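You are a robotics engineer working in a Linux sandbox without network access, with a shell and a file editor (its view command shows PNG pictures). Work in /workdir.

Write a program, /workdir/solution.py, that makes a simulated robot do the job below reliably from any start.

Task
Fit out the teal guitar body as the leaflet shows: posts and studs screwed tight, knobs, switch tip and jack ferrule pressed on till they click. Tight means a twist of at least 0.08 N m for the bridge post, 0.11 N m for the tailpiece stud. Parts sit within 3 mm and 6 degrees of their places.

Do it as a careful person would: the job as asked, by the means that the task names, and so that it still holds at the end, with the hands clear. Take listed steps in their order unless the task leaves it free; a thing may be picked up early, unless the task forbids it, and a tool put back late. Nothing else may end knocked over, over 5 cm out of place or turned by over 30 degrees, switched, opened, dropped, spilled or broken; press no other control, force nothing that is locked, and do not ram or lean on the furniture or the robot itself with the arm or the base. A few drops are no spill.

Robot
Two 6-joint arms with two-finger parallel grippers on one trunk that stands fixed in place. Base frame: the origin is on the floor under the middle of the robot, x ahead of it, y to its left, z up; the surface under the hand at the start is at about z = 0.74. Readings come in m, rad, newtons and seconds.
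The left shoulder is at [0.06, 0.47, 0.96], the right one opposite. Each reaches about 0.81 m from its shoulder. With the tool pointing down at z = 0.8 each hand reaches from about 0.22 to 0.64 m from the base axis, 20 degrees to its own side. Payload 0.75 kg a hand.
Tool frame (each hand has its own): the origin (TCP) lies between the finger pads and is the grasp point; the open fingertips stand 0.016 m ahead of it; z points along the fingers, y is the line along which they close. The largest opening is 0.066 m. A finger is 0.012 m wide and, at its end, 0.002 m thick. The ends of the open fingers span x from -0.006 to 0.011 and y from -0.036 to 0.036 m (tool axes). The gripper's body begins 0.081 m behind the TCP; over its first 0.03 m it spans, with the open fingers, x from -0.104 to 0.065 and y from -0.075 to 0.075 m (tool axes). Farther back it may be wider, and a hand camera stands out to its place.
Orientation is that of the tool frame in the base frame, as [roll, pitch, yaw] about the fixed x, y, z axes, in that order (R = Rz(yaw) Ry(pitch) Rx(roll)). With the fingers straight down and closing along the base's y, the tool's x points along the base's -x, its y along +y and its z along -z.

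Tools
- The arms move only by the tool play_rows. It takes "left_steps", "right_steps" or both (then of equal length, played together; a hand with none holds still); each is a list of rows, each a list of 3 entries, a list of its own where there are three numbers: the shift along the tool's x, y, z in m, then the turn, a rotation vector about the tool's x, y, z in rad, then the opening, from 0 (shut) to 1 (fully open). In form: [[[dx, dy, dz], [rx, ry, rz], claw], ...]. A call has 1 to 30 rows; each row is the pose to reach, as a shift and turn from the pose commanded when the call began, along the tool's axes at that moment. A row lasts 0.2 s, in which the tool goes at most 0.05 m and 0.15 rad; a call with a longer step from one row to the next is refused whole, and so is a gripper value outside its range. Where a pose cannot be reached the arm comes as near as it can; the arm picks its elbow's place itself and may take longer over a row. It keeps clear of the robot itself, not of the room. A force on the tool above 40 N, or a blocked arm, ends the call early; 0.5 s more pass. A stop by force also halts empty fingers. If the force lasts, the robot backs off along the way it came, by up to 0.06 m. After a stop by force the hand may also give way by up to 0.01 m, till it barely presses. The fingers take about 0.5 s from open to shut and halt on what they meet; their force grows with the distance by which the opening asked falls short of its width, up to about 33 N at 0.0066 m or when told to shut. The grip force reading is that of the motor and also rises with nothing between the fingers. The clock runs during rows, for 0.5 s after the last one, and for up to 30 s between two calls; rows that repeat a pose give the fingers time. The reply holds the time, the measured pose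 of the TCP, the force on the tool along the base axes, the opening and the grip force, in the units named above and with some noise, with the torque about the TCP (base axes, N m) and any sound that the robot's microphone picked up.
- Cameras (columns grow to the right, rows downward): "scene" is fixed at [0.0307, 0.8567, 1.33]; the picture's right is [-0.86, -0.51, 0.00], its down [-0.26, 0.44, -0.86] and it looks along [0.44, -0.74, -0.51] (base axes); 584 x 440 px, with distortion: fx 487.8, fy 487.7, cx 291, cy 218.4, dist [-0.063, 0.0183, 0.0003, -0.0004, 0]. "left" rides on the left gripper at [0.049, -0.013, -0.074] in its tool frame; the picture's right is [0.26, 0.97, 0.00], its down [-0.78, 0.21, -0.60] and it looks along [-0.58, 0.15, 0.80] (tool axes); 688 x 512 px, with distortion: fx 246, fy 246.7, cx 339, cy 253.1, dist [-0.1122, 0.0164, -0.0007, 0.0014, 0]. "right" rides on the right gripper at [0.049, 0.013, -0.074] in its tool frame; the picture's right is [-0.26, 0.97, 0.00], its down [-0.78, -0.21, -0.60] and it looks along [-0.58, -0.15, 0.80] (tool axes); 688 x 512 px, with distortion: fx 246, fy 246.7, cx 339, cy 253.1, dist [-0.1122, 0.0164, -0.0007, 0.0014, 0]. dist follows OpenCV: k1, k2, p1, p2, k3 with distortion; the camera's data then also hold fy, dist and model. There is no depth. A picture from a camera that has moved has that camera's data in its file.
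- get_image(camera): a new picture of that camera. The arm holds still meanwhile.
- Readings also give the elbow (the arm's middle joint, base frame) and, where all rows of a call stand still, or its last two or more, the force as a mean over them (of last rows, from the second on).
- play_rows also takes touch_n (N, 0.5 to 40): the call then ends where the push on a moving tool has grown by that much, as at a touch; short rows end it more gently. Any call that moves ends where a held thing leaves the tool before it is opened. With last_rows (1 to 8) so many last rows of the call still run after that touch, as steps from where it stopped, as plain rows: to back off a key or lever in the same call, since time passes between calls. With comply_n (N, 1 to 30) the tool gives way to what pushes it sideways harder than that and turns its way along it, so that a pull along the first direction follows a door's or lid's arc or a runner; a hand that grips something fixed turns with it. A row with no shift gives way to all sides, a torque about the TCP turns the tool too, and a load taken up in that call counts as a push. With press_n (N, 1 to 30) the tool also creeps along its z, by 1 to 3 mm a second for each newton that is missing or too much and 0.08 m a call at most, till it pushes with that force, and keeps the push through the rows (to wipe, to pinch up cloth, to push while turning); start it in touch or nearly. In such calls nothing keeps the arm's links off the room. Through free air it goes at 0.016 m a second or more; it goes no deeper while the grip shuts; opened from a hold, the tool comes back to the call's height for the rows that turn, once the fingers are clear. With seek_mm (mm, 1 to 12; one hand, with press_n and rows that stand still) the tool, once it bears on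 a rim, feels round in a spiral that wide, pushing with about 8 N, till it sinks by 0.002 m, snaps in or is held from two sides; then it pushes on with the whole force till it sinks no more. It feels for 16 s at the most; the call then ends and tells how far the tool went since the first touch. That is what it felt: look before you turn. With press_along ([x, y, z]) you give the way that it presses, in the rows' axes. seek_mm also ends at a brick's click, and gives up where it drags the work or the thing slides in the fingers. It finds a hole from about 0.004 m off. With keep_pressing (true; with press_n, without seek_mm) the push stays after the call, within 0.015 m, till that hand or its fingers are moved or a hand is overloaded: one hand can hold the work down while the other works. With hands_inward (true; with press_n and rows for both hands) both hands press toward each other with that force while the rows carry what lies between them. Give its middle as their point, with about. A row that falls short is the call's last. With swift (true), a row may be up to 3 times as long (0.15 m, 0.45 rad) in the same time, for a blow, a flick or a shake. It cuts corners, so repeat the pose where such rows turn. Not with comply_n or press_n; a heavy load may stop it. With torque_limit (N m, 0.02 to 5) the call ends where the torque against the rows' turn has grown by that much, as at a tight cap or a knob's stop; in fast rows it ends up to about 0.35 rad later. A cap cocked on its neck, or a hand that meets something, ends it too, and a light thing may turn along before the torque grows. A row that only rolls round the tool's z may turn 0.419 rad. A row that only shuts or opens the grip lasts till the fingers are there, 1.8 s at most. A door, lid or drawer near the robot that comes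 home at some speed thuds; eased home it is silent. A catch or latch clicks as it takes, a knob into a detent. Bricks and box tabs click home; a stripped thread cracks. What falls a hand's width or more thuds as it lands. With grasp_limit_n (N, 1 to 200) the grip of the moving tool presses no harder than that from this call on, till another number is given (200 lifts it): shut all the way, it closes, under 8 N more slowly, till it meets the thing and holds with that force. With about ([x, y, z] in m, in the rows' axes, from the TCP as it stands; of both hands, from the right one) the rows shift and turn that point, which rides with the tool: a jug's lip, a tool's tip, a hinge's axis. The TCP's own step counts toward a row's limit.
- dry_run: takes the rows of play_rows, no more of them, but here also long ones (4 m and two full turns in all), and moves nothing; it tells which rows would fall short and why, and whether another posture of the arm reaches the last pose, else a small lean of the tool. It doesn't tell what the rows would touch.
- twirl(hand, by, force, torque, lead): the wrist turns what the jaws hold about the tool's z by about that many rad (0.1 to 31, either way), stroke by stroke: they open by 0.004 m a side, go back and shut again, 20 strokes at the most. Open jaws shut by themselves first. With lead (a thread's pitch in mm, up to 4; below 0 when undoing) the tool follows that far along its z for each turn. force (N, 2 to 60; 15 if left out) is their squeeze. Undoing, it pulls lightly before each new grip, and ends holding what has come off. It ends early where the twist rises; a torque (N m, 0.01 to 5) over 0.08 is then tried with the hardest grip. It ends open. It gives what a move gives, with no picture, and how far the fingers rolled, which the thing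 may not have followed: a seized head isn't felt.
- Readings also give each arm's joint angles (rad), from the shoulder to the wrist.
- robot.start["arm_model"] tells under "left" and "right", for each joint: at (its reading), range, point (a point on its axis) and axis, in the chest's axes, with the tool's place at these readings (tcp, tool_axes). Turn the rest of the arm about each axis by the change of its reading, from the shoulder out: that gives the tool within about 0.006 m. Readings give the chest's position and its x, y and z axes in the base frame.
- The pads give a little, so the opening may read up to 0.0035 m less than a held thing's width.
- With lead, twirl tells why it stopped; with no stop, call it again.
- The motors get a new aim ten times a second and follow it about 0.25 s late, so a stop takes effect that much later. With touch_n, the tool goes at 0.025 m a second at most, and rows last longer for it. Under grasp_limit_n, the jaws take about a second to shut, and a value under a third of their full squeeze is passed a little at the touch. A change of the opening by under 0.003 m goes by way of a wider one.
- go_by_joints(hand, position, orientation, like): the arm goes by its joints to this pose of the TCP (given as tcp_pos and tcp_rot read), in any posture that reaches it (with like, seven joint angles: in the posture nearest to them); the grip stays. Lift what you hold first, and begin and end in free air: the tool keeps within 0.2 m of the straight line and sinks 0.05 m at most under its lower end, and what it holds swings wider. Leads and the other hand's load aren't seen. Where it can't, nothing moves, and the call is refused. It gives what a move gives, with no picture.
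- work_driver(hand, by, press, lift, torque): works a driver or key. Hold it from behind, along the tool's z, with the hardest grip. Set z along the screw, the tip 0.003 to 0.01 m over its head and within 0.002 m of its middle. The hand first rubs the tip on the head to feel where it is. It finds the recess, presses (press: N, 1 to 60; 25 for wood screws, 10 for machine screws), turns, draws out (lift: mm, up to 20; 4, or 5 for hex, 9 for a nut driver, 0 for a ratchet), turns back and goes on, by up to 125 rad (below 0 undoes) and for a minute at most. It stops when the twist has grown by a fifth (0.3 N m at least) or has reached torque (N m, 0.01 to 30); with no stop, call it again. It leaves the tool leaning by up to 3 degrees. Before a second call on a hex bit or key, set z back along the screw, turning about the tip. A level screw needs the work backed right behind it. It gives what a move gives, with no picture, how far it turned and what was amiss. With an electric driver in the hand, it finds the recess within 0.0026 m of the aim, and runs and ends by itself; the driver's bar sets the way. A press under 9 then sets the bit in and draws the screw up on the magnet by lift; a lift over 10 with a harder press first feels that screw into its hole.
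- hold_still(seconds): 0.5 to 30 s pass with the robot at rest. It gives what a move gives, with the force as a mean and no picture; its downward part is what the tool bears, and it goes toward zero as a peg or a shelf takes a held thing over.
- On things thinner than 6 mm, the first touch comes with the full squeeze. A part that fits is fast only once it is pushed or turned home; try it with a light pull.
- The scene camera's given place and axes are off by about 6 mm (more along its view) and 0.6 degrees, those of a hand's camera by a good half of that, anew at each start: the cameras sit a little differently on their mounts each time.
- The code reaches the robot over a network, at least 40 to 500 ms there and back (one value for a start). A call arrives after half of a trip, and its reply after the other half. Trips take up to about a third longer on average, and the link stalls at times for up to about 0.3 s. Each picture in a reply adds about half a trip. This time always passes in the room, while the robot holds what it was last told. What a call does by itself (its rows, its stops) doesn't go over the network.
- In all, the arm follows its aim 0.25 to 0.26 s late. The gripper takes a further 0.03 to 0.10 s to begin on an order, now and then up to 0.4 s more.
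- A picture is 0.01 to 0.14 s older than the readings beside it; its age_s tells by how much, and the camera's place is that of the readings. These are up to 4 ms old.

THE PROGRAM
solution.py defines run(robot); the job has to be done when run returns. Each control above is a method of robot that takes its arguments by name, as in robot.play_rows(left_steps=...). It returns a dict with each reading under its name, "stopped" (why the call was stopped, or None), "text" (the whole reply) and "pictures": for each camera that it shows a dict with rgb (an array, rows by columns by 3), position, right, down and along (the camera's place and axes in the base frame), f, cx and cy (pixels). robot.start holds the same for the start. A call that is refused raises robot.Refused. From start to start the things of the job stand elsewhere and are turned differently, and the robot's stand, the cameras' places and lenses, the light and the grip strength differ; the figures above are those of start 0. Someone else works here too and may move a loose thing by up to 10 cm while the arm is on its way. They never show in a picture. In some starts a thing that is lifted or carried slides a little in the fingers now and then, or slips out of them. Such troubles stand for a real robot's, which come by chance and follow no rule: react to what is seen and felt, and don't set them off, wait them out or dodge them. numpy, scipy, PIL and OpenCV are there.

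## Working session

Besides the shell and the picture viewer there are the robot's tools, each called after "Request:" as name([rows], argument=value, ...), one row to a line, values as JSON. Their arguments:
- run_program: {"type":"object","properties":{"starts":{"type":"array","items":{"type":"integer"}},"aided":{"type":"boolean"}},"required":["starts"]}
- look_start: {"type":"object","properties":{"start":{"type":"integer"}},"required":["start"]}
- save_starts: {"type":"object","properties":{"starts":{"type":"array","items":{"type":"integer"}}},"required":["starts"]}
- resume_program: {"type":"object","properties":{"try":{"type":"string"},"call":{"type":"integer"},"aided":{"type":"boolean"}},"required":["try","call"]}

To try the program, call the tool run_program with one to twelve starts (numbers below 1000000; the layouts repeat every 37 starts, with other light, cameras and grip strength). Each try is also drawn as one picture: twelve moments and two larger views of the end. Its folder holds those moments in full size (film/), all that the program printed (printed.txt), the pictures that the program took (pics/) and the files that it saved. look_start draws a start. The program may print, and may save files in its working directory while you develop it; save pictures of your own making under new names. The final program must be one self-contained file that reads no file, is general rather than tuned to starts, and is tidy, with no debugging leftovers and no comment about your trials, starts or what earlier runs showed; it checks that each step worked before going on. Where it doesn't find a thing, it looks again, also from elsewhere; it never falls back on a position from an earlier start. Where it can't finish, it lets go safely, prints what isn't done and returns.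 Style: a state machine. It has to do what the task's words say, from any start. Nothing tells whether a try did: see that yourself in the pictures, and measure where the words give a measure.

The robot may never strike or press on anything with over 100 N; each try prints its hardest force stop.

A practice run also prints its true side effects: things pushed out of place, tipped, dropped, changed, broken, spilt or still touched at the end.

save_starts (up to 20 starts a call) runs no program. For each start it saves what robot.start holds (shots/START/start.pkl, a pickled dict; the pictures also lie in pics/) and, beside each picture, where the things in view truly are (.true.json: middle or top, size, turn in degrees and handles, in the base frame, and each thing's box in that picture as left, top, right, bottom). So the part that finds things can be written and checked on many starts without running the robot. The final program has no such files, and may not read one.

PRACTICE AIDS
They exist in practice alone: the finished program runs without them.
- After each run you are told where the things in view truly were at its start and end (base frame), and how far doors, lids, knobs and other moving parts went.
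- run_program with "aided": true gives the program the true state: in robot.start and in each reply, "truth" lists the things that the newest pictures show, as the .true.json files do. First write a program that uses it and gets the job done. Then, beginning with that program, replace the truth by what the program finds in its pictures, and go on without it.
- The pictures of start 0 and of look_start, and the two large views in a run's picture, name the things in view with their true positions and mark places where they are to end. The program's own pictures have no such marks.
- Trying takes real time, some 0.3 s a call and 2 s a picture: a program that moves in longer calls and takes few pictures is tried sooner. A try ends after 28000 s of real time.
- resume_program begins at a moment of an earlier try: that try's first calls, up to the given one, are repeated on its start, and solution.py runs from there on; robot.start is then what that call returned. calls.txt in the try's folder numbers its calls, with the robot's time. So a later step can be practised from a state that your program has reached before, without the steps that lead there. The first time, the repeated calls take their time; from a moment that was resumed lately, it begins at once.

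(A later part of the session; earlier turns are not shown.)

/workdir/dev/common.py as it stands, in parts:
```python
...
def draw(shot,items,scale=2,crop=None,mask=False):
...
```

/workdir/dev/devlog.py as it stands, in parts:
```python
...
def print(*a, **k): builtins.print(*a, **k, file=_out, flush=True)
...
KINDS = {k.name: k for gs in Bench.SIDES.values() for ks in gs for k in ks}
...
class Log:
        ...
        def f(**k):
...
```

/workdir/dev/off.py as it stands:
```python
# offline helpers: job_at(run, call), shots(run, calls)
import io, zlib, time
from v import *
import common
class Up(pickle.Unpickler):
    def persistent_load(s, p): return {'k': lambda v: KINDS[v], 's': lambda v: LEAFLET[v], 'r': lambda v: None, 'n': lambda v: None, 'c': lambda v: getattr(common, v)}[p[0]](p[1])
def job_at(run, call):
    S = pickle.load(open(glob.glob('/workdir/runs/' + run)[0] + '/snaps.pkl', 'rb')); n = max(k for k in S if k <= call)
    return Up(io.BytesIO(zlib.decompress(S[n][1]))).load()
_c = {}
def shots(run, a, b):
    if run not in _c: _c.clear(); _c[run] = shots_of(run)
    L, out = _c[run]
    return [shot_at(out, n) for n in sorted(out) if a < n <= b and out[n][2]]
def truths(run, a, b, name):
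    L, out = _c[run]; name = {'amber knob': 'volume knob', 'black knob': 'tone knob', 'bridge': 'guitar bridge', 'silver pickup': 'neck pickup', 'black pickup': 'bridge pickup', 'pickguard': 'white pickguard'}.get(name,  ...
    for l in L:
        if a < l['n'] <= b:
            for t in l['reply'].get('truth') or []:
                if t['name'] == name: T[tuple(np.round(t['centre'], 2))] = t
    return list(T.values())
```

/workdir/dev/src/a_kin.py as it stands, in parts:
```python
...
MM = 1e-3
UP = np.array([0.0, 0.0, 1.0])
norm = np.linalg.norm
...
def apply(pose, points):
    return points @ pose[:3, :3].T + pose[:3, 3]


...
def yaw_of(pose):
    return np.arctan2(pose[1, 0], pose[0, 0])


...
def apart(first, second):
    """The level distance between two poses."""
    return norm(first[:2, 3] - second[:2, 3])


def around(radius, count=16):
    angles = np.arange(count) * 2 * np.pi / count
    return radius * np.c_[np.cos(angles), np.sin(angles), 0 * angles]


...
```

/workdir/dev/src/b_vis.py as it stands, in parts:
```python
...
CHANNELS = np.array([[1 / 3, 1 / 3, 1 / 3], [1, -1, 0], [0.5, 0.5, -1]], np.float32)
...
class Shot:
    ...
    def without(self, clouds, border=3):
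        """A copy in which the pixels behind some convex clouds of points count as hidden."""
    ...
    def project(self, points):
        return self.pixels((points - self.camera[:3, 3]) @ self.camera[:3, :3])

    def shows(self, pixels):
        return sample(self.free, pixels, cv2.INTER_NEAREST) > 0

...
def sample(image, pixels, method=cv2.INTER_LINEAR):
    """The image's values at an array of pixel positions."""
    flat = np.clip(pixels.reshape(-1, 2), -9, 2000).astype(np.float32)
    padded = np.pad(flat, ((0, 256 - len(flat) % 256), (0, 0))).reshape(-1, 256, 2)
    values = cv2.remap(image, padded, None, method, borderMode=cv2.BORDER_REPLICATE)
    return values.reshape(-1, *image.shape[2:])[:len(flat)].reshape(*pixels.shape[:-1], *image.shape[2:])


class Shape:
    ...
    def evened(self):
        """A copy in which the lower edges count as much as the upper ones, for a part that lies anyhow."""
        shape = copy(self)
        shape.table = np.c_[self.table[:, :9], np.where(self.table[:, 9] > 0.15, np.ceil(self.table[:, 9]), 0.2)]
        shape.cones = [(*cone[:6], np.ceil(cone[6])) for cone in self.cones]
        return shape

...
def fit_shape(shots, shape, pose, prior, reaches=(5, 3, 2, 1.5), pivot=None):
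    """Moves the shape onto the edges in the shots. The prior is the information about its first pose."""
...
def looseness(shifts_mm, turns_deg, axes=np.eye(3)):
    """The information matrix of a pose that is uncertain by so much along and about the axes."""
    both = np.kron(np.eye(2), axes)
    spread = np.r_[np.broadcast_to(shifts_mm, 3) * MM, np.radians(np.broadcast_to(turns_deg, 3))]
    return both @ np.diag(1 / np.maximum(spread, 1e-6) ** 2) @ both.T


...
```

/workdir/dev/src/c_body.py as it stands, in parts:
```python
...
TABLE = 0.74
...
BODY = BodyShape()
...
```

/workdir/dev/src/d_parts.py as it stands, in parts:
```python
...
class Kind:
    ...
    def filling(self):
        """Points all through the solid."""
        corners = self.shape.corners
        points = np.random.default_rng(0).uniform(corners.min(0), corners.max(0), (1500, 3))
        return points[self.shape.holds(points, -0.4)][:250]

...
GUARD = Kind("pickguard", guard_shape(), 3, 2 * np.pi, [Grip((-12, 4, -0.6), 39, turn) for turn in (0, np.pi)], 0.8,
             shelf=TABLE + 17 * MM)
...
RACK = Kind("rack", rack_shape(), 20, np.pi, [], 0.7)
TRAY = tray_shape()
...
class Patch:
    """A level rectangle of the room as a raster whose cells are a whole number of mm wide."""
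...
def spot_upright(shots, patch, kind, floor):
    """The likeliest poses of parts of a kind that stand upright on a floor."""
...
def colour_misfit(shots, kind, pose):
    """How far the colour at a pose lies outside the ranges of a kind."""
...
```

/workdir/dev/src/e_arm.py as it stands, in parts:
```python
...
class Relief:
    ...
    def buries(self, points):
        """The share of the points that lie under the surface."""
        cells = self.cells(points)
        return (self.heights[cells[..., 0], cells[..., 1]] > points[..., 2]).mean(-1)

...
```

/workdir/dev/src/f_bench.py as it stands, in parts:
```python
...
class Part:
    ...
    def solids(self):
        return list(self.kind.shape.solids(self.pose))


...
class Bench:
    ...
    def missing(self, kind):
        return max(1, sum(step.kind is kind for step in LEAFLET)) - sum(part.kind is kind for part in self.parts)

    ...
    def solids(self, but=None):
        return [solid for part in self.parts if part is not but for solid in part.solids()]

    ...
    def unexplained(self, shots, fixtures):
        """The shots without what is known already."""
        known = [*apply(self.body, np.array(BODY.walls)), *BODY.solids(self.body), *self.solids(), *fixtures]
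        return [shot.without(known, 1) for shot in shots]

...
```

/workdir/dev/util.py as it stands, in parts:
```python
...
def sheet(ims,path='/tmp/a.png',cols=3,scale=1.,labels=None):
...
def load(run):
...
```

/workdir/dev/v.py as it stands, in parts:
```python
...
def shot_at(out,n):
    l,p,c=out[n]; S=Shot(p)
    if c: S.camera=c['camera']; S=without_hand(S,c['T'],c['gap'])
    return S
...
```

View /tmp/a.png

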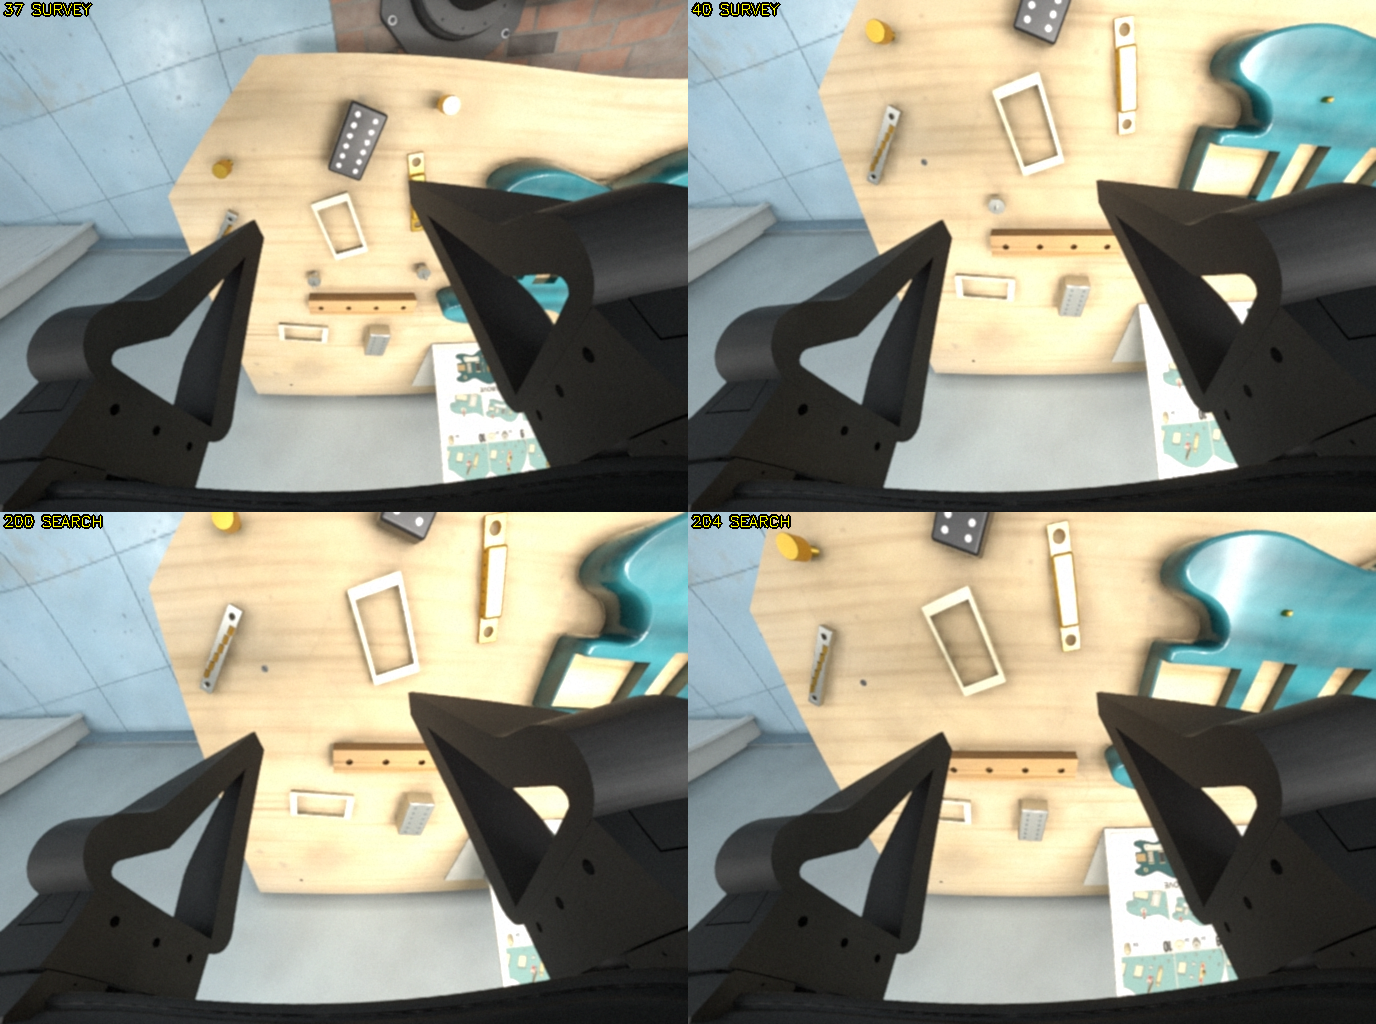

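```bash
cd /workdir/dev; cat t13.py; cat common.py; grep -l "missing" ../runs/02*/out.txt | while read f; do echo $f $(grep "^   missing" $f | tr -s ' ' | tr '\n' ';'); done; ls ../runs | tr '\n' ' '
```

```text
# survey regression with the real gather
from off import *
import off
for run in sys.argv[1:]:
    shots(run,0,1); L,out=off._c[run]; ns=[n for n in sorted(out) if out[n][2] and out[n][0]['tag']=='SURVEY']; n=max(ns)
    b=job_at(run,n+1).bench; old=list(b.parts); b.parts=[]; b.fixtures=[]; o=run; t=time.time()
    for arm in b.arms:
        k=[n for n in ns if out[n][0]['args']['camera']==arm.name]; S=[shot_at(out,n) for n in k]; S=S[2:]+S[:2]
        B=out[k[-1]][2]['body']; b.calibration.state[:4]=np.r_[B[:3,3],yaw_of(B)]
        S=[s.without([apply(b.body,BODY.rim*MM)],1) for s in S]
        patch=Patch((0.22,min(0,0.66*arm.side)),(0.82,max(0.05,0.72*arm.side)))
        for kinds in b.SIDES[arm.name]:
            b.gather(S,patch,kinds)
            if GUARD in kinds and not b.missing(GUARD): b.fixtures+=TRAY.solids(b.parts[-1].pose)
            o+=''.join(' -'+kk.name for kk in kinds if b.missing(kk))
    for p in b.parts:
        if not any(q.kind is p.kind and apart(q.pose,p.pose)<.03 for q in old): o+=' NEW %s %s'%(p.kind.name,(p.pose[:2,3]/MM).round())
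    print(o,'%.0fs'%(time.time()-t),flush=True)
import glob
from util import *
for f in sorted(glob.glob('/workdir/dev/src/*.py')): exec(compile(open(f).read(),f,'exec'))
np.set_printoptions(linewidth=200,suppress=True,precision=2)
def read_pose(r,h): return frame(r[h+'_tcp_pos'],Rotation.from_euler('xyz',r[h+'_tcp_rot']).as_matrix())
def draw(shot,items,scale=2,crop=None,mask=False):
    im=shot.rgb.copy()
    if mask: im[shot.free==0]=im[shot.free==0]//2+np.array([60,0,0],np.uint8)
    x0,y0=0,0
    if crop is not None:
        x0,y0,x1,y1=[int(v) for v in crop]; im=np.pad(im,((400,400),(400,400),(0,0)))[y0+400:y1+400,x0+400:x1+400]
    im=np.ascontiguousarray(cv2.resize(im,None,fx=scale,fy=scale,interpolation=cv2.INTER_CUBIC))
    for k,(shape,pose) in enumerate(items):
        for u,v in visible_edges(shot,shape,pose)[1]:
            cv2.circle(im,(int(round(((u-x0+.5)*scale-.5)*16)),int(round(((v-y0+.5)*scale-.5)*16))),10 if scale>1.5 else 4,[(255,0,0),(0,255,0),(255,0,255),(0,0,255)][k%4],-1,cv2.LINE_AA,4)
    return im
def blank_fingers(S,T,g): S.free=without_hand(S,T,g).free
../runs/020_start0/out.txt missing switch tip;
../runs/020_start2/out.txt missing tailpiece stud;
../runs/020_start6/out.txt missing bridge post;
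../runs/020_start8/out.txt missing switch tip; missing tailpiece stud;
../runs/021_start7/out.txt missing bridge post;
../runs/022_start12/out.txt missing jack ferrule;
../runs/022_start13/out.txt missing jack ferrule; missing switch tip; missing tailpiece stud;
../runs/022_start14/out.txt missing black knob;
../runs/022_start2/out.txt missing tailpiece stud;
../runs/022_start6/out.txt missing bridge post;
../runs/022_start8/out.txt missing tailpiece stud;
../runs/023_start14/out.txt missing amber knob;
../runs/023_start19/out.txt missing bridge post;
../runs/023_start20/out.txt missing switch tip;
../runs/023_start21/out.txt missing bridge post;
../runs/023_start22/out.txt missing bridge post; missing tailpiece stud;
../runs/023_start23/out.txt missing bridge post; missing tailpiece stud;
../runs/025_start41/out.txt missing black knob;
../runs/025_start51/out.txt missing amber knob; missing switch tip;
../runs/026_start41/out.txt missing black knob;
../runs/026_start45/out.txt missing tailpiece stud;
../runs/026_start51/out.txt missing amber knob; missing switch tip;
../runs/026_start53/out.txt missing switch tip;
../runs/026_start88/out.txt missing amber knob;
../runs/027_start74/out.txt missing tailpiece;
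../runs/027_start76/out.txt missing tailpiece stud;
../runs/027_start80/out.txt missing switch tip; missing bridge post;
../runs/027_start82/out.txt missing tailpiece stud;
../runs/027_start86/out.txt missing jack ferrule;
../runs/027_start87/out.txt missing black knob; missing jack ferrule; missing tailpiece stud;
002_start1 003_start0 004_start0 005_start0 006_start0 006_start1 007_start0 007_start1 008_start1 008_start2 008_start3 008_start5 008_start6 008_start8 009_start1 009_start3 009_start5 010_start1 011_start1 011_start5 012_start2 012_start5 013_start1 013_start2 013_start3 013_start5 013_start8 014_start1 014_start3 014_start5 014_start8 015_start3 015_start5 016_start5 017_start1 017_start3 017_start4 018_start1 018_start2 018_start6 018_start8 019_start0 019_start5 019_start7 019_start9 020_start0 020_start2 020_start6 020_start8 021_start0 021_start10 021_start11 021_start5 021_start7 021_start9 022_start10 022_start12 022_start13 022_start14 022_start15 022_start2 022_start6 022_start8 023_start14 023_start16 023_start17 023_start18 023_start19 023_start20 023_start21 023_start22 023_start23 023_start52 024_start17 025_start38 025_start40 025_start41 025_start46 025_start48 025_start51 025_start53 025_start54 025_start55 025_start56 026_start40 026_start41 026_start45 026_start51 026_start53 026_start56 026_start77 026_start88 026_start90 026_start93 027_start125 027_start74 027_start76 027_start79 027_start80 027_start81 027_start82 027_start84 027_start86 027_start87 
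```

```bash
cd /workdir/dev; python3 v.py 027_start87 14,17,37,40 1 2
```

```text
(no output)
```

View /tmp/a.png

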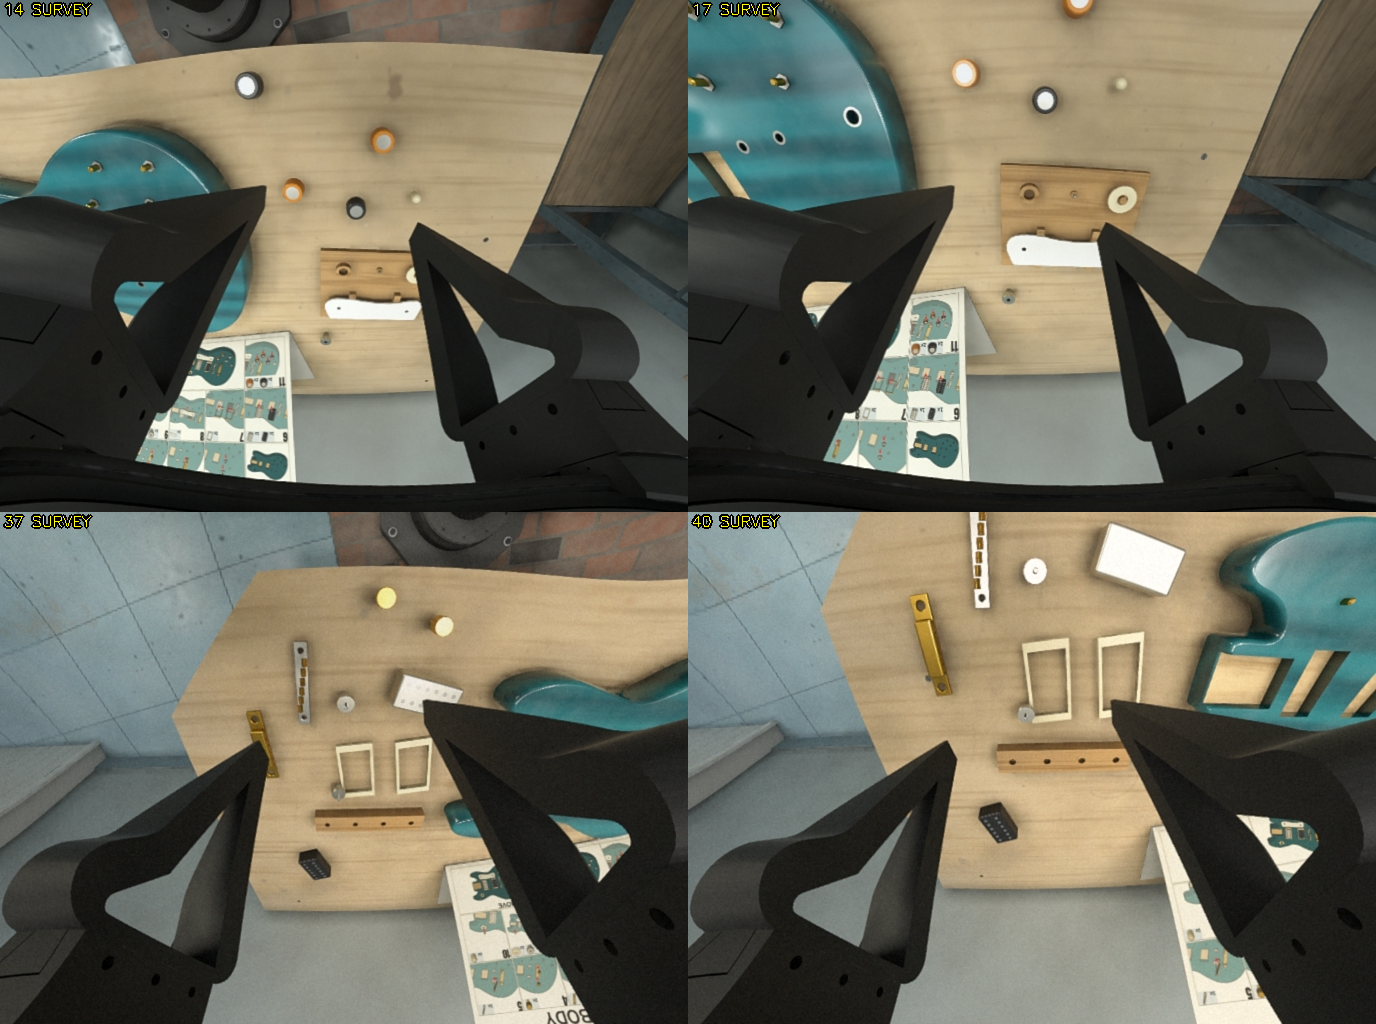

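```bash
cd /workdir/dev; cat > t20.py <<'EOF'
# collect survey sightings (true and false) with colour samples -> /tmp/sight_<run>.pkl
from off import *
import off, os
TN={'amber knob': 'volume knob', 'black knob': 'tone knob', 'bridge': 'guitar bridge', 'silver pickup': 'neck pickup', 'black pickup': 'bridge pickup', 'pickguard': 'white pickguard'}
for run in sys.argv[1:]:
    if os.path.exists('/tmp/sight_%s.pkl'%run): continue
    shots(run,0,1); L,out=off._c[run]; ns=[n for n in sorted(out) if out[n][2] and out[n][0]['tag']=='SURVEY']; n=max(ns)
    T={}
    for l in L:
        if l['n']<=n:
            for t in l['reply'].get('truth') or []: T[t['name'],tuple(np.round(t['centre'],2))]=t
    if not T: print(run,'no truth'); continue
    b=job_at(run,n+1).bench; old=list(b.parts); b.parts=[]; b.fixtures=[]; rec=[]; t0=time.time()
    for arm in b.arms:
        k=[n for n in ns if out[n][0]['args']['camera']==arm.name]; k=k[2:]+k[:2]; S=[shot_at(out,n) for n in k]
        B=out[max(k)][2]['body']; b.calibration.state[:4]=np.r_[B[:3,3],yaw_of(B)]
        S=[s.without([apply(b.body,BODY.rim*MM)],1) for s in S]
        patch=Patch((0.22,min(0,0.66*arm.side)),(0.82,max(0.05,0.72*arm.side)))
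        for kinds in b.SIDES[arm.name]:
            relief=b.relief(); rough, fine = looseness((3, 3, 1), (0.3, 0.3, 3)), looseness((1, 1, 0.3), (0.1, 0.1, 0.5))
            for kind in kinds:
                rest = b.unexplained(S, b.fixtures if kind.shelf == TABLE else []); seen=[]
                for guess in spot_upright(rest, patch, kind, kind.shelf) + spot_upright(S, patch, kind, kind.shelf):
                    if any(apart(guess,g)<.002 for g in seen): continue
                    seen.append(guess)
                    pose = fit_shape(S, kind.shape, guess, rough, (3, 2, 1.5)).pose
                    fits = [fit_shape([s], kind.shape, pose, fine, (3, 2, 1.5)) for s in S]
                    support = sum(f.support * f.length for f in fits) / max(80, sum(f.length for f in fits))
                    near=[t for t in T.values() if norm(np.array(t['centre'][:2])-pose[:2,3])<.009]
                    outer = kind.filling[norm(kind.filling[:, :2], axis=1) > (0 if kind.period else 0.7 * kind.radius)]
                    views=[]
                    for s,kk in zip(S,k):
                        px=s.project(apply(pose,outer)); pb=s.project(pose[:3,3]+around(kind.radius+15*MM)); d=s.camera[:3,3]-pose[:3,3]
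                        views.append(dict(n=kk,angle=np.degrees(np.arccos(d[2]/norm(d))),dist=norm(d),rgb=sample(s.rgb,px)[s.shows(px)],beside=sample(s.rgb,pb)[s.shows(pb)]))
                    rec.append(dict(run=run,kind=kind.name,pose=pose,support=support/kind.support,buried=relief.buries(apply(pose, kind.filling) + 2 * MM * UP),misfit=colour_misfit(S,kind,pose),
                        true=any(t['name']==TN.get(kind.name,kind.name) and t.get('tilt',0)<10 for t in near),near=[t['name'] for t in near],views=views))
            b.parts+=[p for p in old if p.kind in kinds]
            if GUARD in kinds and not b.missing(GUARD): b.fixtures+=TRAY.solids(b.parts[-1].pose)
    pickle.dump(rec,open('/tmp/sight_%s.pkl'%run,'wb')); print(run,len(rec),sum(r['true'] for r in rec),'%.0fs'%(time.time()-t0),flush=True)
EOF
R=($(ls ../runs | grep -E '^02[0-35-7]_')); echo ${#R[@]}
export OMP_NUM_THREADS=1
(timeout 570 python3 t20.py $(printf '%s\n' "${R[@]}" | awk 'NR%2==0' | tac) > /tmp/o1.txt 2>&1 &) ; timeout 570 python3 t20.py $(printf '%s\n' "${R[@]}" | awk 'NR%2==1' | tac) > /tmp/o2.txt 2>&1; cat /tmp/o1.txt /tmp/o2.txt | tr '\n' ';' | cut -c1-2000
```

```text
58
027_start87 102 11 52s;027_start84 102 18 64s;027_start81 104 14 71s;027_start79 103 18 64s;027_start74 95 18 62s;026_start93 103 11 60s;026_start88 101 15 70s;026_start56 99 11 66s;027_start86 106 12 53s;027_start82 100 9 58s;027_start80 103 16 73s;027_start76 101 3 60s;027_start125 102 14 69s;026_start90 101 16 55s;026_start77 102 4 71s;026_start53 101 15 67s;
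```

```bash
cd /workdir/dev; R=($(ls ../runs | grep -E '^02[0-35-7]_'))
export OMP_NUM_THREADS=1
python3 t20.py $(printf '%s\n' "${R[@]}" | awk 'NR%2==0' | tac) > /tmp/o1.txt 2>&1 & python3 t20.py $(printf '%s\n' "${R[@]}" | awk 'NR%2==1' | tac) > /tmp/o2.txt 2>&1; wait; ls /tmp/sight_* | wc -l
```

```text
Still running in the background as job /tmp/bash_jobs.1000/d1aed6c5cf65 (pid 10275).
```

```bash
cd /workdir/dev; ls /tmp/sight_* | wc -l; cat /tmp/o1.txt /tmp/o2.txt | grep -v '^0.*s$' | head; cat > t21.py <<'EOF'
# relabel sightings by the survey's result and the first truth of the run -> /tmp/sights.pkl
from off import *
TN={'amber knob': 'volume knob', 'black knob': 'tone knob', 'bridge': 'guitar bridge', 'silver pickup': 'neck pickup', 'black pickup': 'bridge pickup', 'pickguard': 'white pickguard'}
A=[]
for f in sorted(glob.glob('/tmp/sight_*.pkl')):
    rec=pickle.load(open(f,'rb')); run=rec[0]['run']; L=pickle.load(open('/workdir/runs/%s/log.pkl'%run,'rb'))
    L=L if isinstance(L,list) else L[0]
    n=max(l['n'] for l in L if l['tag']=='SURVEY'); old=job_at(run,n+1).bench.parts; T={}
    for l in L:
        for t in l['reply'].get('truth') or []:
            if t['centre'][2]<.77 and t.get('tilt',0)<10: T[t['name'],tuple(np.round(t['centre'],2))]=t
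    for r in rec:
        r['found']=any(p.kind.name==r['kind'] and apart(p.pose,r['pose'])<.003 for p in old)
        r['true']=r['found'] or r['support']>.6 and any(t['name']==TN.get(r['kind'],r['kind']) and norm(np.array(t['centre'][:2])-r['pose'][:2,3])<.016 for t in T.values())
        r['close']=any(p.kind.name==r['kind'] and apart(p.pose,r['pose'])<.015 for p in old)
        r['near']=sorted({t['name'] for t in T.values() if norm(np.array(t['centre'][:2])-r['pose'][:2,3])<.016})
    keep=[]
    for r in sorted(rec,key=lambda r:-r['support']):
        if not any(q['kind']==r['kind'] and apart(q['pose'],r['pose'])<.015 for q in keep): keep.append(r)
    A+=keep
pickle.dump(A,open('/tmp/sights.pkl','wb')); print(len(A),sum(r['true'] for r in A))
for r in A:
    if r['true'] and not r['found'] and not r['close']: print(r['run'],r['kind'],(r['pose'][:2,3]/MM).round(),'sup %.2f misfit %.2f buried %.2f'%(r['support'],r['misfit'],r['buried']))
EOF
python3 t21.py
```

```text
58
5189 987
020_start2 black knob [629. 616.] sup 1.21 misfit 0.00 buried 0.00
020_start2 pickguard [538. 468.] sup 1.19 misfit 0.00 buried 0.00
020_start2 switch washer [456. 512.] sup 1.17 misfit 0.00 buried 0.00
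020_start2 black knob [391. 526.] sup 1.15 misfit 0.00 buried 0.00
020_start2 amber knob [377. 431.] sup 1.12 misfit 0.00 buried 0.00
021_start7 bridge post [ 591. -498.] sup 0.71 misfit 0.00 buried 0.00
022_start13 tailpiece stud [ 273. -320.] sup 1.06 misfit 0.04 buried 0.00
022_start14 black knob [312. 422.] sup 1.12 misfit 0.00 buried 0.00
022_start14 black pickup [ 395. -334.] sup 0.82 misfit 0.16 buried 0.00
022_start14 amber knob [650. 176.] sup 0.62 misfit 0.00 buried 0.00
022_start2 black knob [629. 618.] sup 1.21 misfit 0.00 buried 0.00
022_start2 switch washer [455. 512.] sup 1.17 misfit 0.00 buried 0.00
022_start8 amber knob [430. 371.] sup 1.20 misfit 0.00 buried 0.00
023_start14 black pickup [ 395. -334.] sup 0.82 misfit 0.16 buried 0.00
023_start14 amber knob [642. 186.] sup 0.67 misfit 0.00 buried 0.00
023_start16 amber knob [746. 303.] sup 1.08 misfit 0.00 buried 0.00
023_start19 switch washer [501. 406.] sup 1.20 misfit 0.00 buried 0.00
023_start19 bridge post [ 696. -183.] sup 1.02 misfit 0.18 buried 0.00
023_start20 switch tip [370. 400.] sup 0.62 misfit 0.00 buried 0.00
023_start21 amber knob [644. 371.] sup 1.02 misfit 0.00 buried 0.00
023_start21 switch tip [608. 309.] sup 0.85 misfit 0.00 buried 0.00
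023_start22 pickguard [516. 412.] sup 1.18 misfit 0.00 buried 0.00
023_start22 amber knob [537. 547.] sup 1.17 misfit 0.00 buried 0.00
023_start23 tailpiece stud [ 413. -292.] sup 0.84 misfit 0.00 buried 0.07
025_start40 black pickup [ 369. -517.] sup 0.74 misfit 0.00 buried 0.00
025_start41 black knob [513. 521.] sup 1.20 misfit 0.05 buried 0.00
025_start41 amber knob [302. 298.] sup 1.08 misfit 0.00 buried 0.00
025_start51 black pickup [ 394. -334.] sup 0.85 misfit 0.10 buried 0.00
025_start51 switch tip [546. 388.] sup 0.68 misfit 0.00 buried 0.00
025_start51 amber knob [403. 236.] sup 0.67 misfit 0.03 buried 0.00
025_start53 amber knob [747. 303.] sup 1.08 misfit 0.00 buried 0.00
025_start56 silver pickup [ 355. -293.] sup 1.19 misfit 0.00 buried 0.00
025_start56 black pickup [ 372. -396.] sup 1.15 misfit 0.00 buried 0.00
026_start40 black pickup [ 370. -516.] sup 0.77 misfit 0.00 buried 0.00
026_start41 black knob [513. 521.] sup 1.20 misfit 0.05 buried 0.00
026_start41 amber knob [301. 298.] sup 1.05 misfit 0.00 buried 0.00
026_start51 black pickup [ 394. -334.] sup 0.87 misfit 0.12 buried 0.00
026_start51 amber knob [403. 235.] sup 0.69 misfit 0.00 buried 0.00
026_start51 switch tip [546. 387.] sup 0.66 misfit 0.00 buried 0.00
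026_start53 amber knob [747. 302.] sup 1.07 misfit 0.00 buried 0.00
026_start56 black knob [403. 276.] sup 0.99 misfit 0.00 buried 0.00
026_start88 amber knob [641. 188.] sup 0.62 misfit 0.00 buried 0.00
026_start90 amber knob [747. 303.] sup 1.07 misfit 0.00 buried 0.00
027_start125 black pickup [ 394. -334.] sup 0.82 misfit 0.13 buried 0.00
027_start74 tailpiece [ 389. -263.] sup 0.94 misfit 0.19 buried 0.00
027_start76 amber knob [377. 431.] sup 1.12 misfit 0.00 buried 0.00
027_start76 switch washer [455. 512.] sup 1.11 misfit 0.00 buried 0.00
027_start76 black knob [390. 526.] sup 1.08 misfit 0.00 buried 0.00
027_start84 black pickup [ 699. -366.] sup 0.84 misfit 0.00 buried 0.00
027_start87 black knob [271. 274.] sup 0.66 misfit 0.00 buried 0.00
027_start87 tailpiece stud [ 273. -321.] sup 0.60 misfit 0.00 buried 0.00
```

```bash
cd /workdir/dev; cat > t22.py <<'EOF'
from off import *
A=pickle.load(open('/tmp/sights.pkl','rb'))
def col(rgb): 
    c=np.median(rgb.astype(np.float32)@CHANNELS.T,axis=0)+(1,0,0); return c
for name,kind in KINDS.items():
    if name in ('rack','pickguard'): continue
    print('==',name,kind.light,kind.yellow)
    for a,b in ((0,10),(10,20),(20,30),(30,45),(45,90)):
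        V=[v for r in A if r['kind']==name and r['found'] for v in r['views'] if a<=v['angle']<b and len(v['rgb'])>10 and len(v['beside'])>2]
        if len(V)<3: continue
        Y=[col(v['rgb'])[2]/col(v['rgb'])[0] for v in V]; Lg=[col(v['rgb'])[0]/col(v['beside'])[0] for v in V]; C=[(v['rgb'].max(1)>243).mean() for v in V]
        print('  %2d-%2d n%3d yellow'%(a,b,len(V)),np.percentile(Y,[0,5,50,95,100]),'light',np.percentile(Lg,[0,5,50,95,100]),'clip',np.percentile(C,[50,90]))
EOF
python3 t22.py
```

```text
== switch washer (0.95, 9) (-9, 9)
   0-10 n  3 yellow [0.06 0.06 0.06 0.07 0.07] light [1.44 1.44 1.45 1.5  1.51] clip [0.95 0.97]
  10-20 n  8 yellow [0.03 0.04 0.12 0.19 0.19] light [1.41 1.41 1.5  1.56 1.58] clip [0.93 0.99]
  20-30 n 15 yellow [0.   0.02 0.14 0.29 0.3 ] light [1.34 1.37 1.51 1.61 1.62] clip [0.95 0.98]
  30-45 n 24 yellow [0.02 0.04 0.14 0.25 0.25] light [1.31 1.33 1.48 1.54 1.58] clip [0.82 0.93]
  45-90 n 12 yellow [0.06 0.07 0.12 0.24 0.24] light [1.34 1.35 1.42 1.48 1.48] clip [0.78 0.91]
== amber knob (0, 9) (0.33, 9)
   0-10 n 10 yellow [0.3  0.39 0.69 0.74 0.75] light [0.83 0.84 0.85 1.02 1.03] clip [0.12 0.69]
  10-20 n 18 yellow [0.08 0.18 0.44 0.6  0.67] light [0.43 0.79 0.97 1.17 1.23] clip [0.32 0.7 ]
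  20-30 n 21 yellow [0.37 0.39 0.53 0.59 0.64] light [0.79 0.79 0.83 0.94 0.95] clip [0.  0.5]
  30-45 n 20 yellow [0.28 0.29 0.6  0.71 0.71] light [0.33 0.33 0.72 0.83 0.84] clip [0.  0.2]
  45-90 n 19 yellow [0.55 0.67 0.77 0.89 0.92] light [0.48 0.48 0.52 0.66 0.68] clip [0.   0.19]
== black knob (0, 0.8) (-9, 0.25)
  10-20 n 24 yellow [-0.06 -0.06  0.06  0.17  0.18] light [0.35 0.35 0.63 0.77 0.77] clip [0.08 0.13]
  20-30 n 20 yellow [-0.05 -0.04  0.08  0.15  0.25] light [0.28 0.29 0.4  0.56 0.59] clip [0.  0.2]
  30-45 n 37 yellow [-0.02  0.03  0.15  0.24  0.3 ] light [0.27 0.28 0.32 0.38 0.43] clip [0. 0.]
  45-90 n 58 yellow [0.07 0.08 0.2  0.31 0.45] light [0.2  0.21 0.27 0.47 0.7 ] clip [0. 0.]
== jack ferrule (0, 9) (-9, 0.17)
   0-10 n  5 yellow [-0.01 -0.01  0.01  0.22  0.23] light [1.03 1.06 1.32 1.54 1.56] clip [0.78 0.95]
  10-20 n 11 yellow [-0.06 -0.06  0.02  0.12  0.21] light [0.74 0.91 1.4  1.43 1.44] clip [0.66 0.76]
  20-30 n 11 yellow [-0.03 -0.01  0.04  0.14  0.17] light [0.99 1.01 1.18 1.37 1.4 ] clip [0.04 0.8 ]
  30-45 n  3 yellow [0.11 0.11 0.11 0.12 0.12] light [0.91 0.91 0.96 0.97 0.97] clip [0. 0.]
  45-90 n  8 yellow [0.04 0.05 0.14 0.31 0.32] light [0.76 0.76 0.79 0.9  0.91] clip [0. 0.]
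== switch tip (0.75, 9) (-9, 0.35)
   0-10 n  4 yellow [0.19 0.19 0.27 0.34 0.35] light [1.09 1.09 1.11 1.13 1.13] clip [0.02 0.11]
  20-30 n 11 yellow [0.11 0.13 0.22 0.37 0.38] light [0.92 0.92 0.98 1.08 1.09] clip [0.07 0.25]
  30-45 n 15 yellow [0.12 0.16 0.24 0.34 0.34] light [0.81 0.83 0.88 1.02 1.02] clip [0.1  0.32]
  45-90 n 10 yellow [0.19 0.19 0.26 0.33 0.35] light [0.7  0.73 0.82 0.94 0.98] clip [0.03 0.2 ]
== pickup ring (0.85, 9) (-9, 9)
   0-10 n 16 yellow [0.01 0.03 0.14 0.18 0.18] light [1.06 1.1  1.26 1.37 1.41] clip [0.73 0.94]
  10-20 n 50 yellow [0.01 0.02 0.11 0.19 0.23] light [1.05 1.18 1.29 1.43 1.49] clip [0.7  0.87]
  20-30 n 78 yellow [-0.01  0.02  0.13  0.21  0.29] light [1.06 1.14 1.27 1.36 1.44] clip [0.15 0.73]
  30-45 n169 yellow [0.02 0.06 0.13 0.23 0.27] light [0.86 1.04 1.17 1.3  1.4 ] clip [0.38 0.65]
  45-90 n155 yellow [0.05 0.1  0.17 0.26 0.35] light [0.75 0.8  0.99 1.21 1.89] clip [0.17 0.54]
== bridge (0, 9) (-9, 0.3)
   0-10 n 11 yellow [-0.01 -0.01  0.02  0.08  0.08] light [0.92 1.04 1.25 1.43 1.45] clip [0.06 0.39]
  10-20 n 33 yellow [-0.01 -0.    0.03  0.09  0.14] light [0.74 0.9  1.22 1.44 1.45] clip [0.46 0.62]
  20-30 n 39 yellow [0.02 0.02 0.07 0.13 0.14] light [0.73 0.78 1.04 1.35 1.46] clip [0.01 0.49]
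  30-45 n 40 yellow [0.06 0.07 0.16 0.25 0.27] light [0.66 0.66 0.75 0.9  1.15] clip [0. 0.]
  45-90 n 54 yellow [0.03 0.08 0.24 0.34 0.35] light [0.58 0.59 0.63 1.08 1.31] clip [0.   0.03]
== tailpiece (0, 9) (0.33, 9)
  10-20 n 25 yellow [0.14 0.17 0.51 0.85 0.9 ] light [0.53 0.63 1.05 1.27 1.29] clip [0.49 0.71]
  20-30 n 43 yellow [0.04 0.17 0.78 0.85 0.92] light [0.54 0.56 0.76 1.22 1.34] clip [0.04 0.65]
  30-45 n 61 yellow [0.64 0.7  0.82 0.89 0.94] light [0.48 0.49 0.58 0.91 1.04] clip [0.   0.05]
  45-90 n 75 yellow [0.52 0.64 0.8  0.88 0.94] light [0.43 0.45 0.5  0.81 0.86] clip [0.   0.01]
== black pickup (0, 0.6) (-9, 9)
   0-10 n 15 yellow [-0.08 -0.07  0.03  0.1   0.18] light [0.53 0.53 0.65 0.84 0.85] clip [0.05 0.06]
  10-20 n 45 yellow [-0.11 -0.1  -0.02  0.05  0.26] light [0.38 0.4  0.57 0.7  0.74] clip [0.   0.04]
  20-30 n 26 yellow [-0.11 -0.09  0.01  0.07  0.19] light [0.31 0.33 0.43 0.63 0.72] clip [0.   0.04]
  30-45 n 51 yellow [-0.11 -0.1  -0.02  0.04  0.14] light [0.29 0.3  0.35 0.59 0.65] clip [0.   0.03]
  45-90 n 63 yellow [-0.08 -0.05  0.08  0.22  0.27] light [0.21 0.24 0.31 0.44 0.62] clip [0. 0.]
== silver pickup (0.7, 9) (-9, 0.17)
   0-10 n 10 yellow [0.   0.   0.02 0.05 0.06] light [0.63 0.94 1.4  1.64 1.64] clip [0.8  0.92]
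  10-20 n 30 yellow [-0.04 -0.02  0.01  0.11  0.29] light [0.74 1.13 1.4  1.59 1.64] clip [0.62 0.87]
  20-30 n 46 yellow [-0.06 -0.04  0.    0.05  0.08] light [0.46 1.1  1.35 1.53 1.58] clip [0.75 0.85]
  30-45 n 45 yellow [-0.03 -0.01  0.01  0.06  0.17] light [0.98 1.   1.19 1.45 1.46] clip [0.05 0.66]
  45-90 n 41 yellow [-0.04  0.    0.07  0.29  0.36] light [0.67 0.74 0.9  1.27 1.41] clip [0.  0.4]
== bridge post (0, 9) (-9, 0.17)
   0-10 n 16 yellow [-0.01 -0.01  0.01  0.05  0.05] light [1.22 1.28 1.42 1.61 1.61] clip [0.85 0.94]
  10-20 n 59 yellow [-0.02 -0.01  0.01  0.07  0.14] light [0.89 0.95 1.3  1.5  1.55] clip [0.78 0.9 ]
  20-30 n 72 yellow [0.   0.01 0.05 0.13 0.16] light [0.82 0.87 1.04 1.39 1.49] clip [0.   0.63]
  30-45 n 99 yellow [0.01 0.02 0.11 0.2  0.27] light [0.7  0.73 0.78 1.22 1.4 ] clip [0.   0.07]
  45-90 n 98 yellow [0.   0.09 0.18 0.25 0.29] light [0.64 0.66 0.73 0.87 1.  ] clip [0.   0.02]
== tailpiece stud (0, 9) (0.33, 9)
   0-10 n 18 yellow [0.03 0.05 0.43 0.78 0.79] light [0.68 0.72 1.2  1.44 1.46] clip [0.48 0.76]
  10-20 n 34 yellow [0.03 0.04 0.48 0.74 0.75] light [0.63 0.69 1.07 1.42 1.45] clip [0.44 0.74]
  20-30 n 77 yellow [0.07 0.2  0.75 0.86 0.88] light [0.55 0.6  0.75 1.24 1.3 ] clip [0.   0.51]
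  30-45 n 95 yellow [0.27 0.74 0.84 0.92 0.99] light [0.54 0.55 0.59 0.77 1.03] clip [0. 0.]
  45-90 n 88 yellow [0.47 0.78 0.87 0.97 1.07] light [0.5  0.53 0.56 0.63 0.91] clip [0. 0.]
```

```bash
cd /workdir/dev; cat > /tmp/q.py <<'EOF'
from off import *
run='027_start74'; j=job_at(run,213); b=j.bench
for p in b.parts: print(p.kind.name,(p.pose[:3,3]/MM).round(),round(np.degrees(yaw_of(p.pose))))
S=shots(run,212,225); j2=job_at(run,225); t=j2.bench.parts[-1]; r=[p for p in j2.bench.parts if p.kind is RACK][0]
sheet([draw(s,[(t.kind.shape.evened(),t.pose),(RACK.shape,r.pose)],1) for s in S]+[draw(shots(run,226,228)[0],[(t.kind.shape.evened(),t.pose),(RACK.shape,r.pose)],1)],cols=2)
EOF
PYTHONPATH=. python3 /tmp/q.py
```

```text
Traceback (most recent call last):
  File "/tmp/q.py", line 1, in <module>
    from off import *
  File "/workdir/dev/off.py", line 3, in <module>
    from v import *
  File "/workdir/dev/v.py", line 3, in <module>
    from common import *
  File "/workdir/dev/common.py", line 2, in <module>
    from util import *
  File "/workdir/dev/util.py", line 1, in <module>
    import numpy as np, cv2, pickle, json
ModuleNotFoundError: No module named 'cv2'
```

View /tmp/a.png

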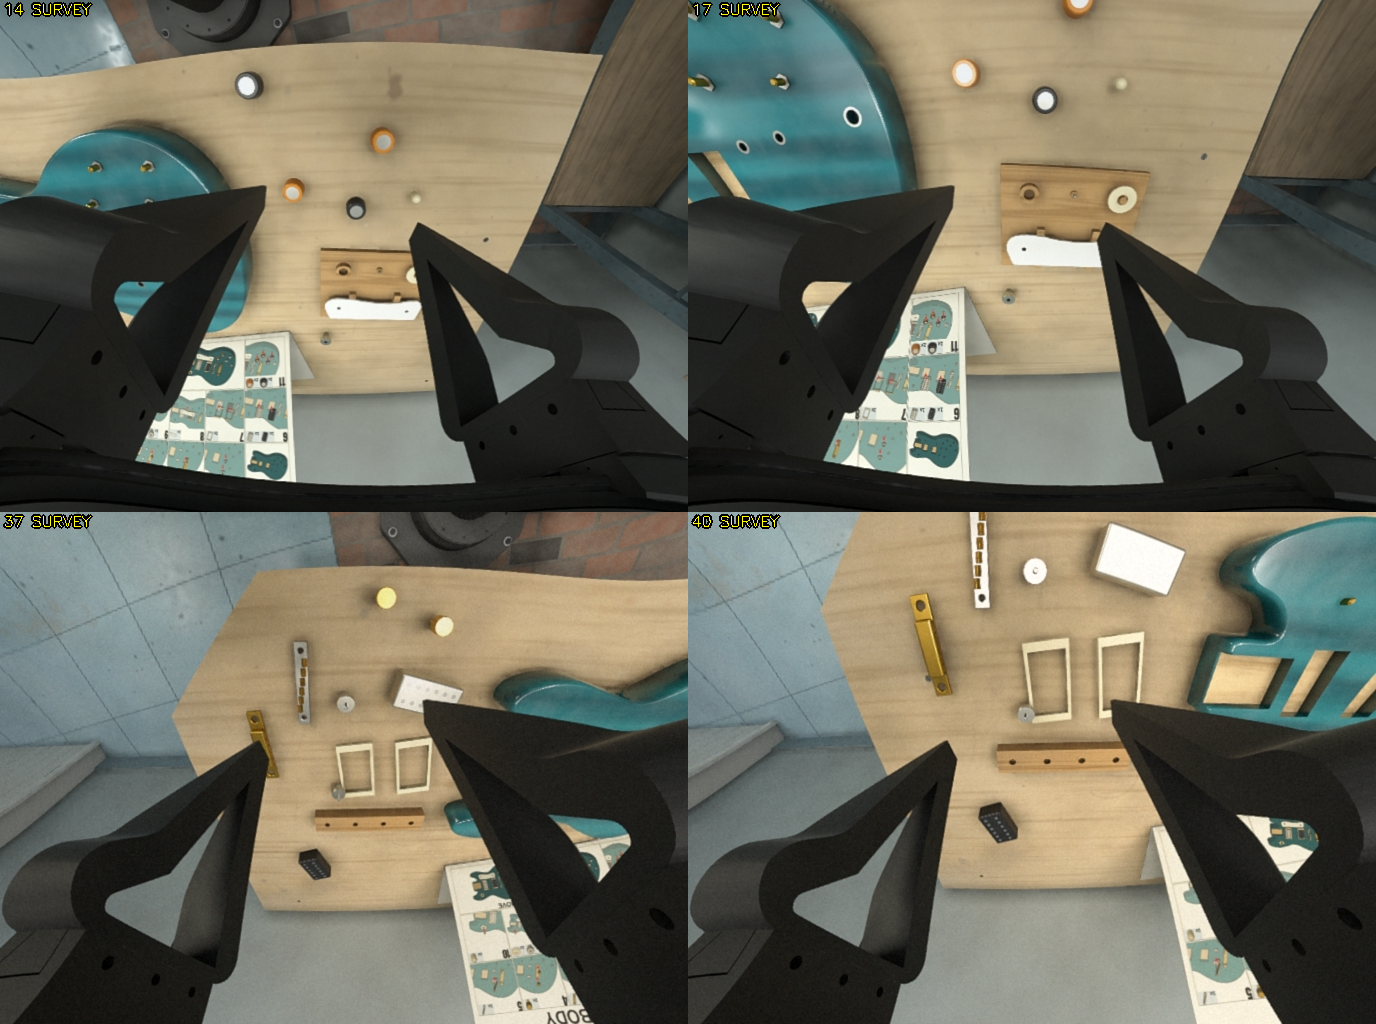

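```bash
cd /workdir/dev; cp /tmp/q.py q.py; python3 q.py
```

```text
pickguard [585. 372. 758.] -85
switch washer [505. 420. 757.] 0
amber knob [420. 353. 741.] 0
black knob [759. 295. 741.] 0
black knob [374. 432. 742.] 0
amber knob [277. 404. 741.] 0
jack ferrule [415. 288. 741.] 0
switch tip [494. 523. 740.] 0
rack [ 574. -319.  739.] 0
pickup ring [ 433. -354.  740.] 109
pickup ring [ 661. -423.  740.] 174
bridge [ 448. -515.  740.] 57
silver pickup [ 673. -286.  740.] 85
black pickup [ 325. -340.  741.] 70
tailpiece stud [ 287. -256.  741.] 0
bridge post [428.  75. 774.] -90
tailpiece stud [ 348. -481.  740.] 0
bridge post [502.  75. 774.] -90
```

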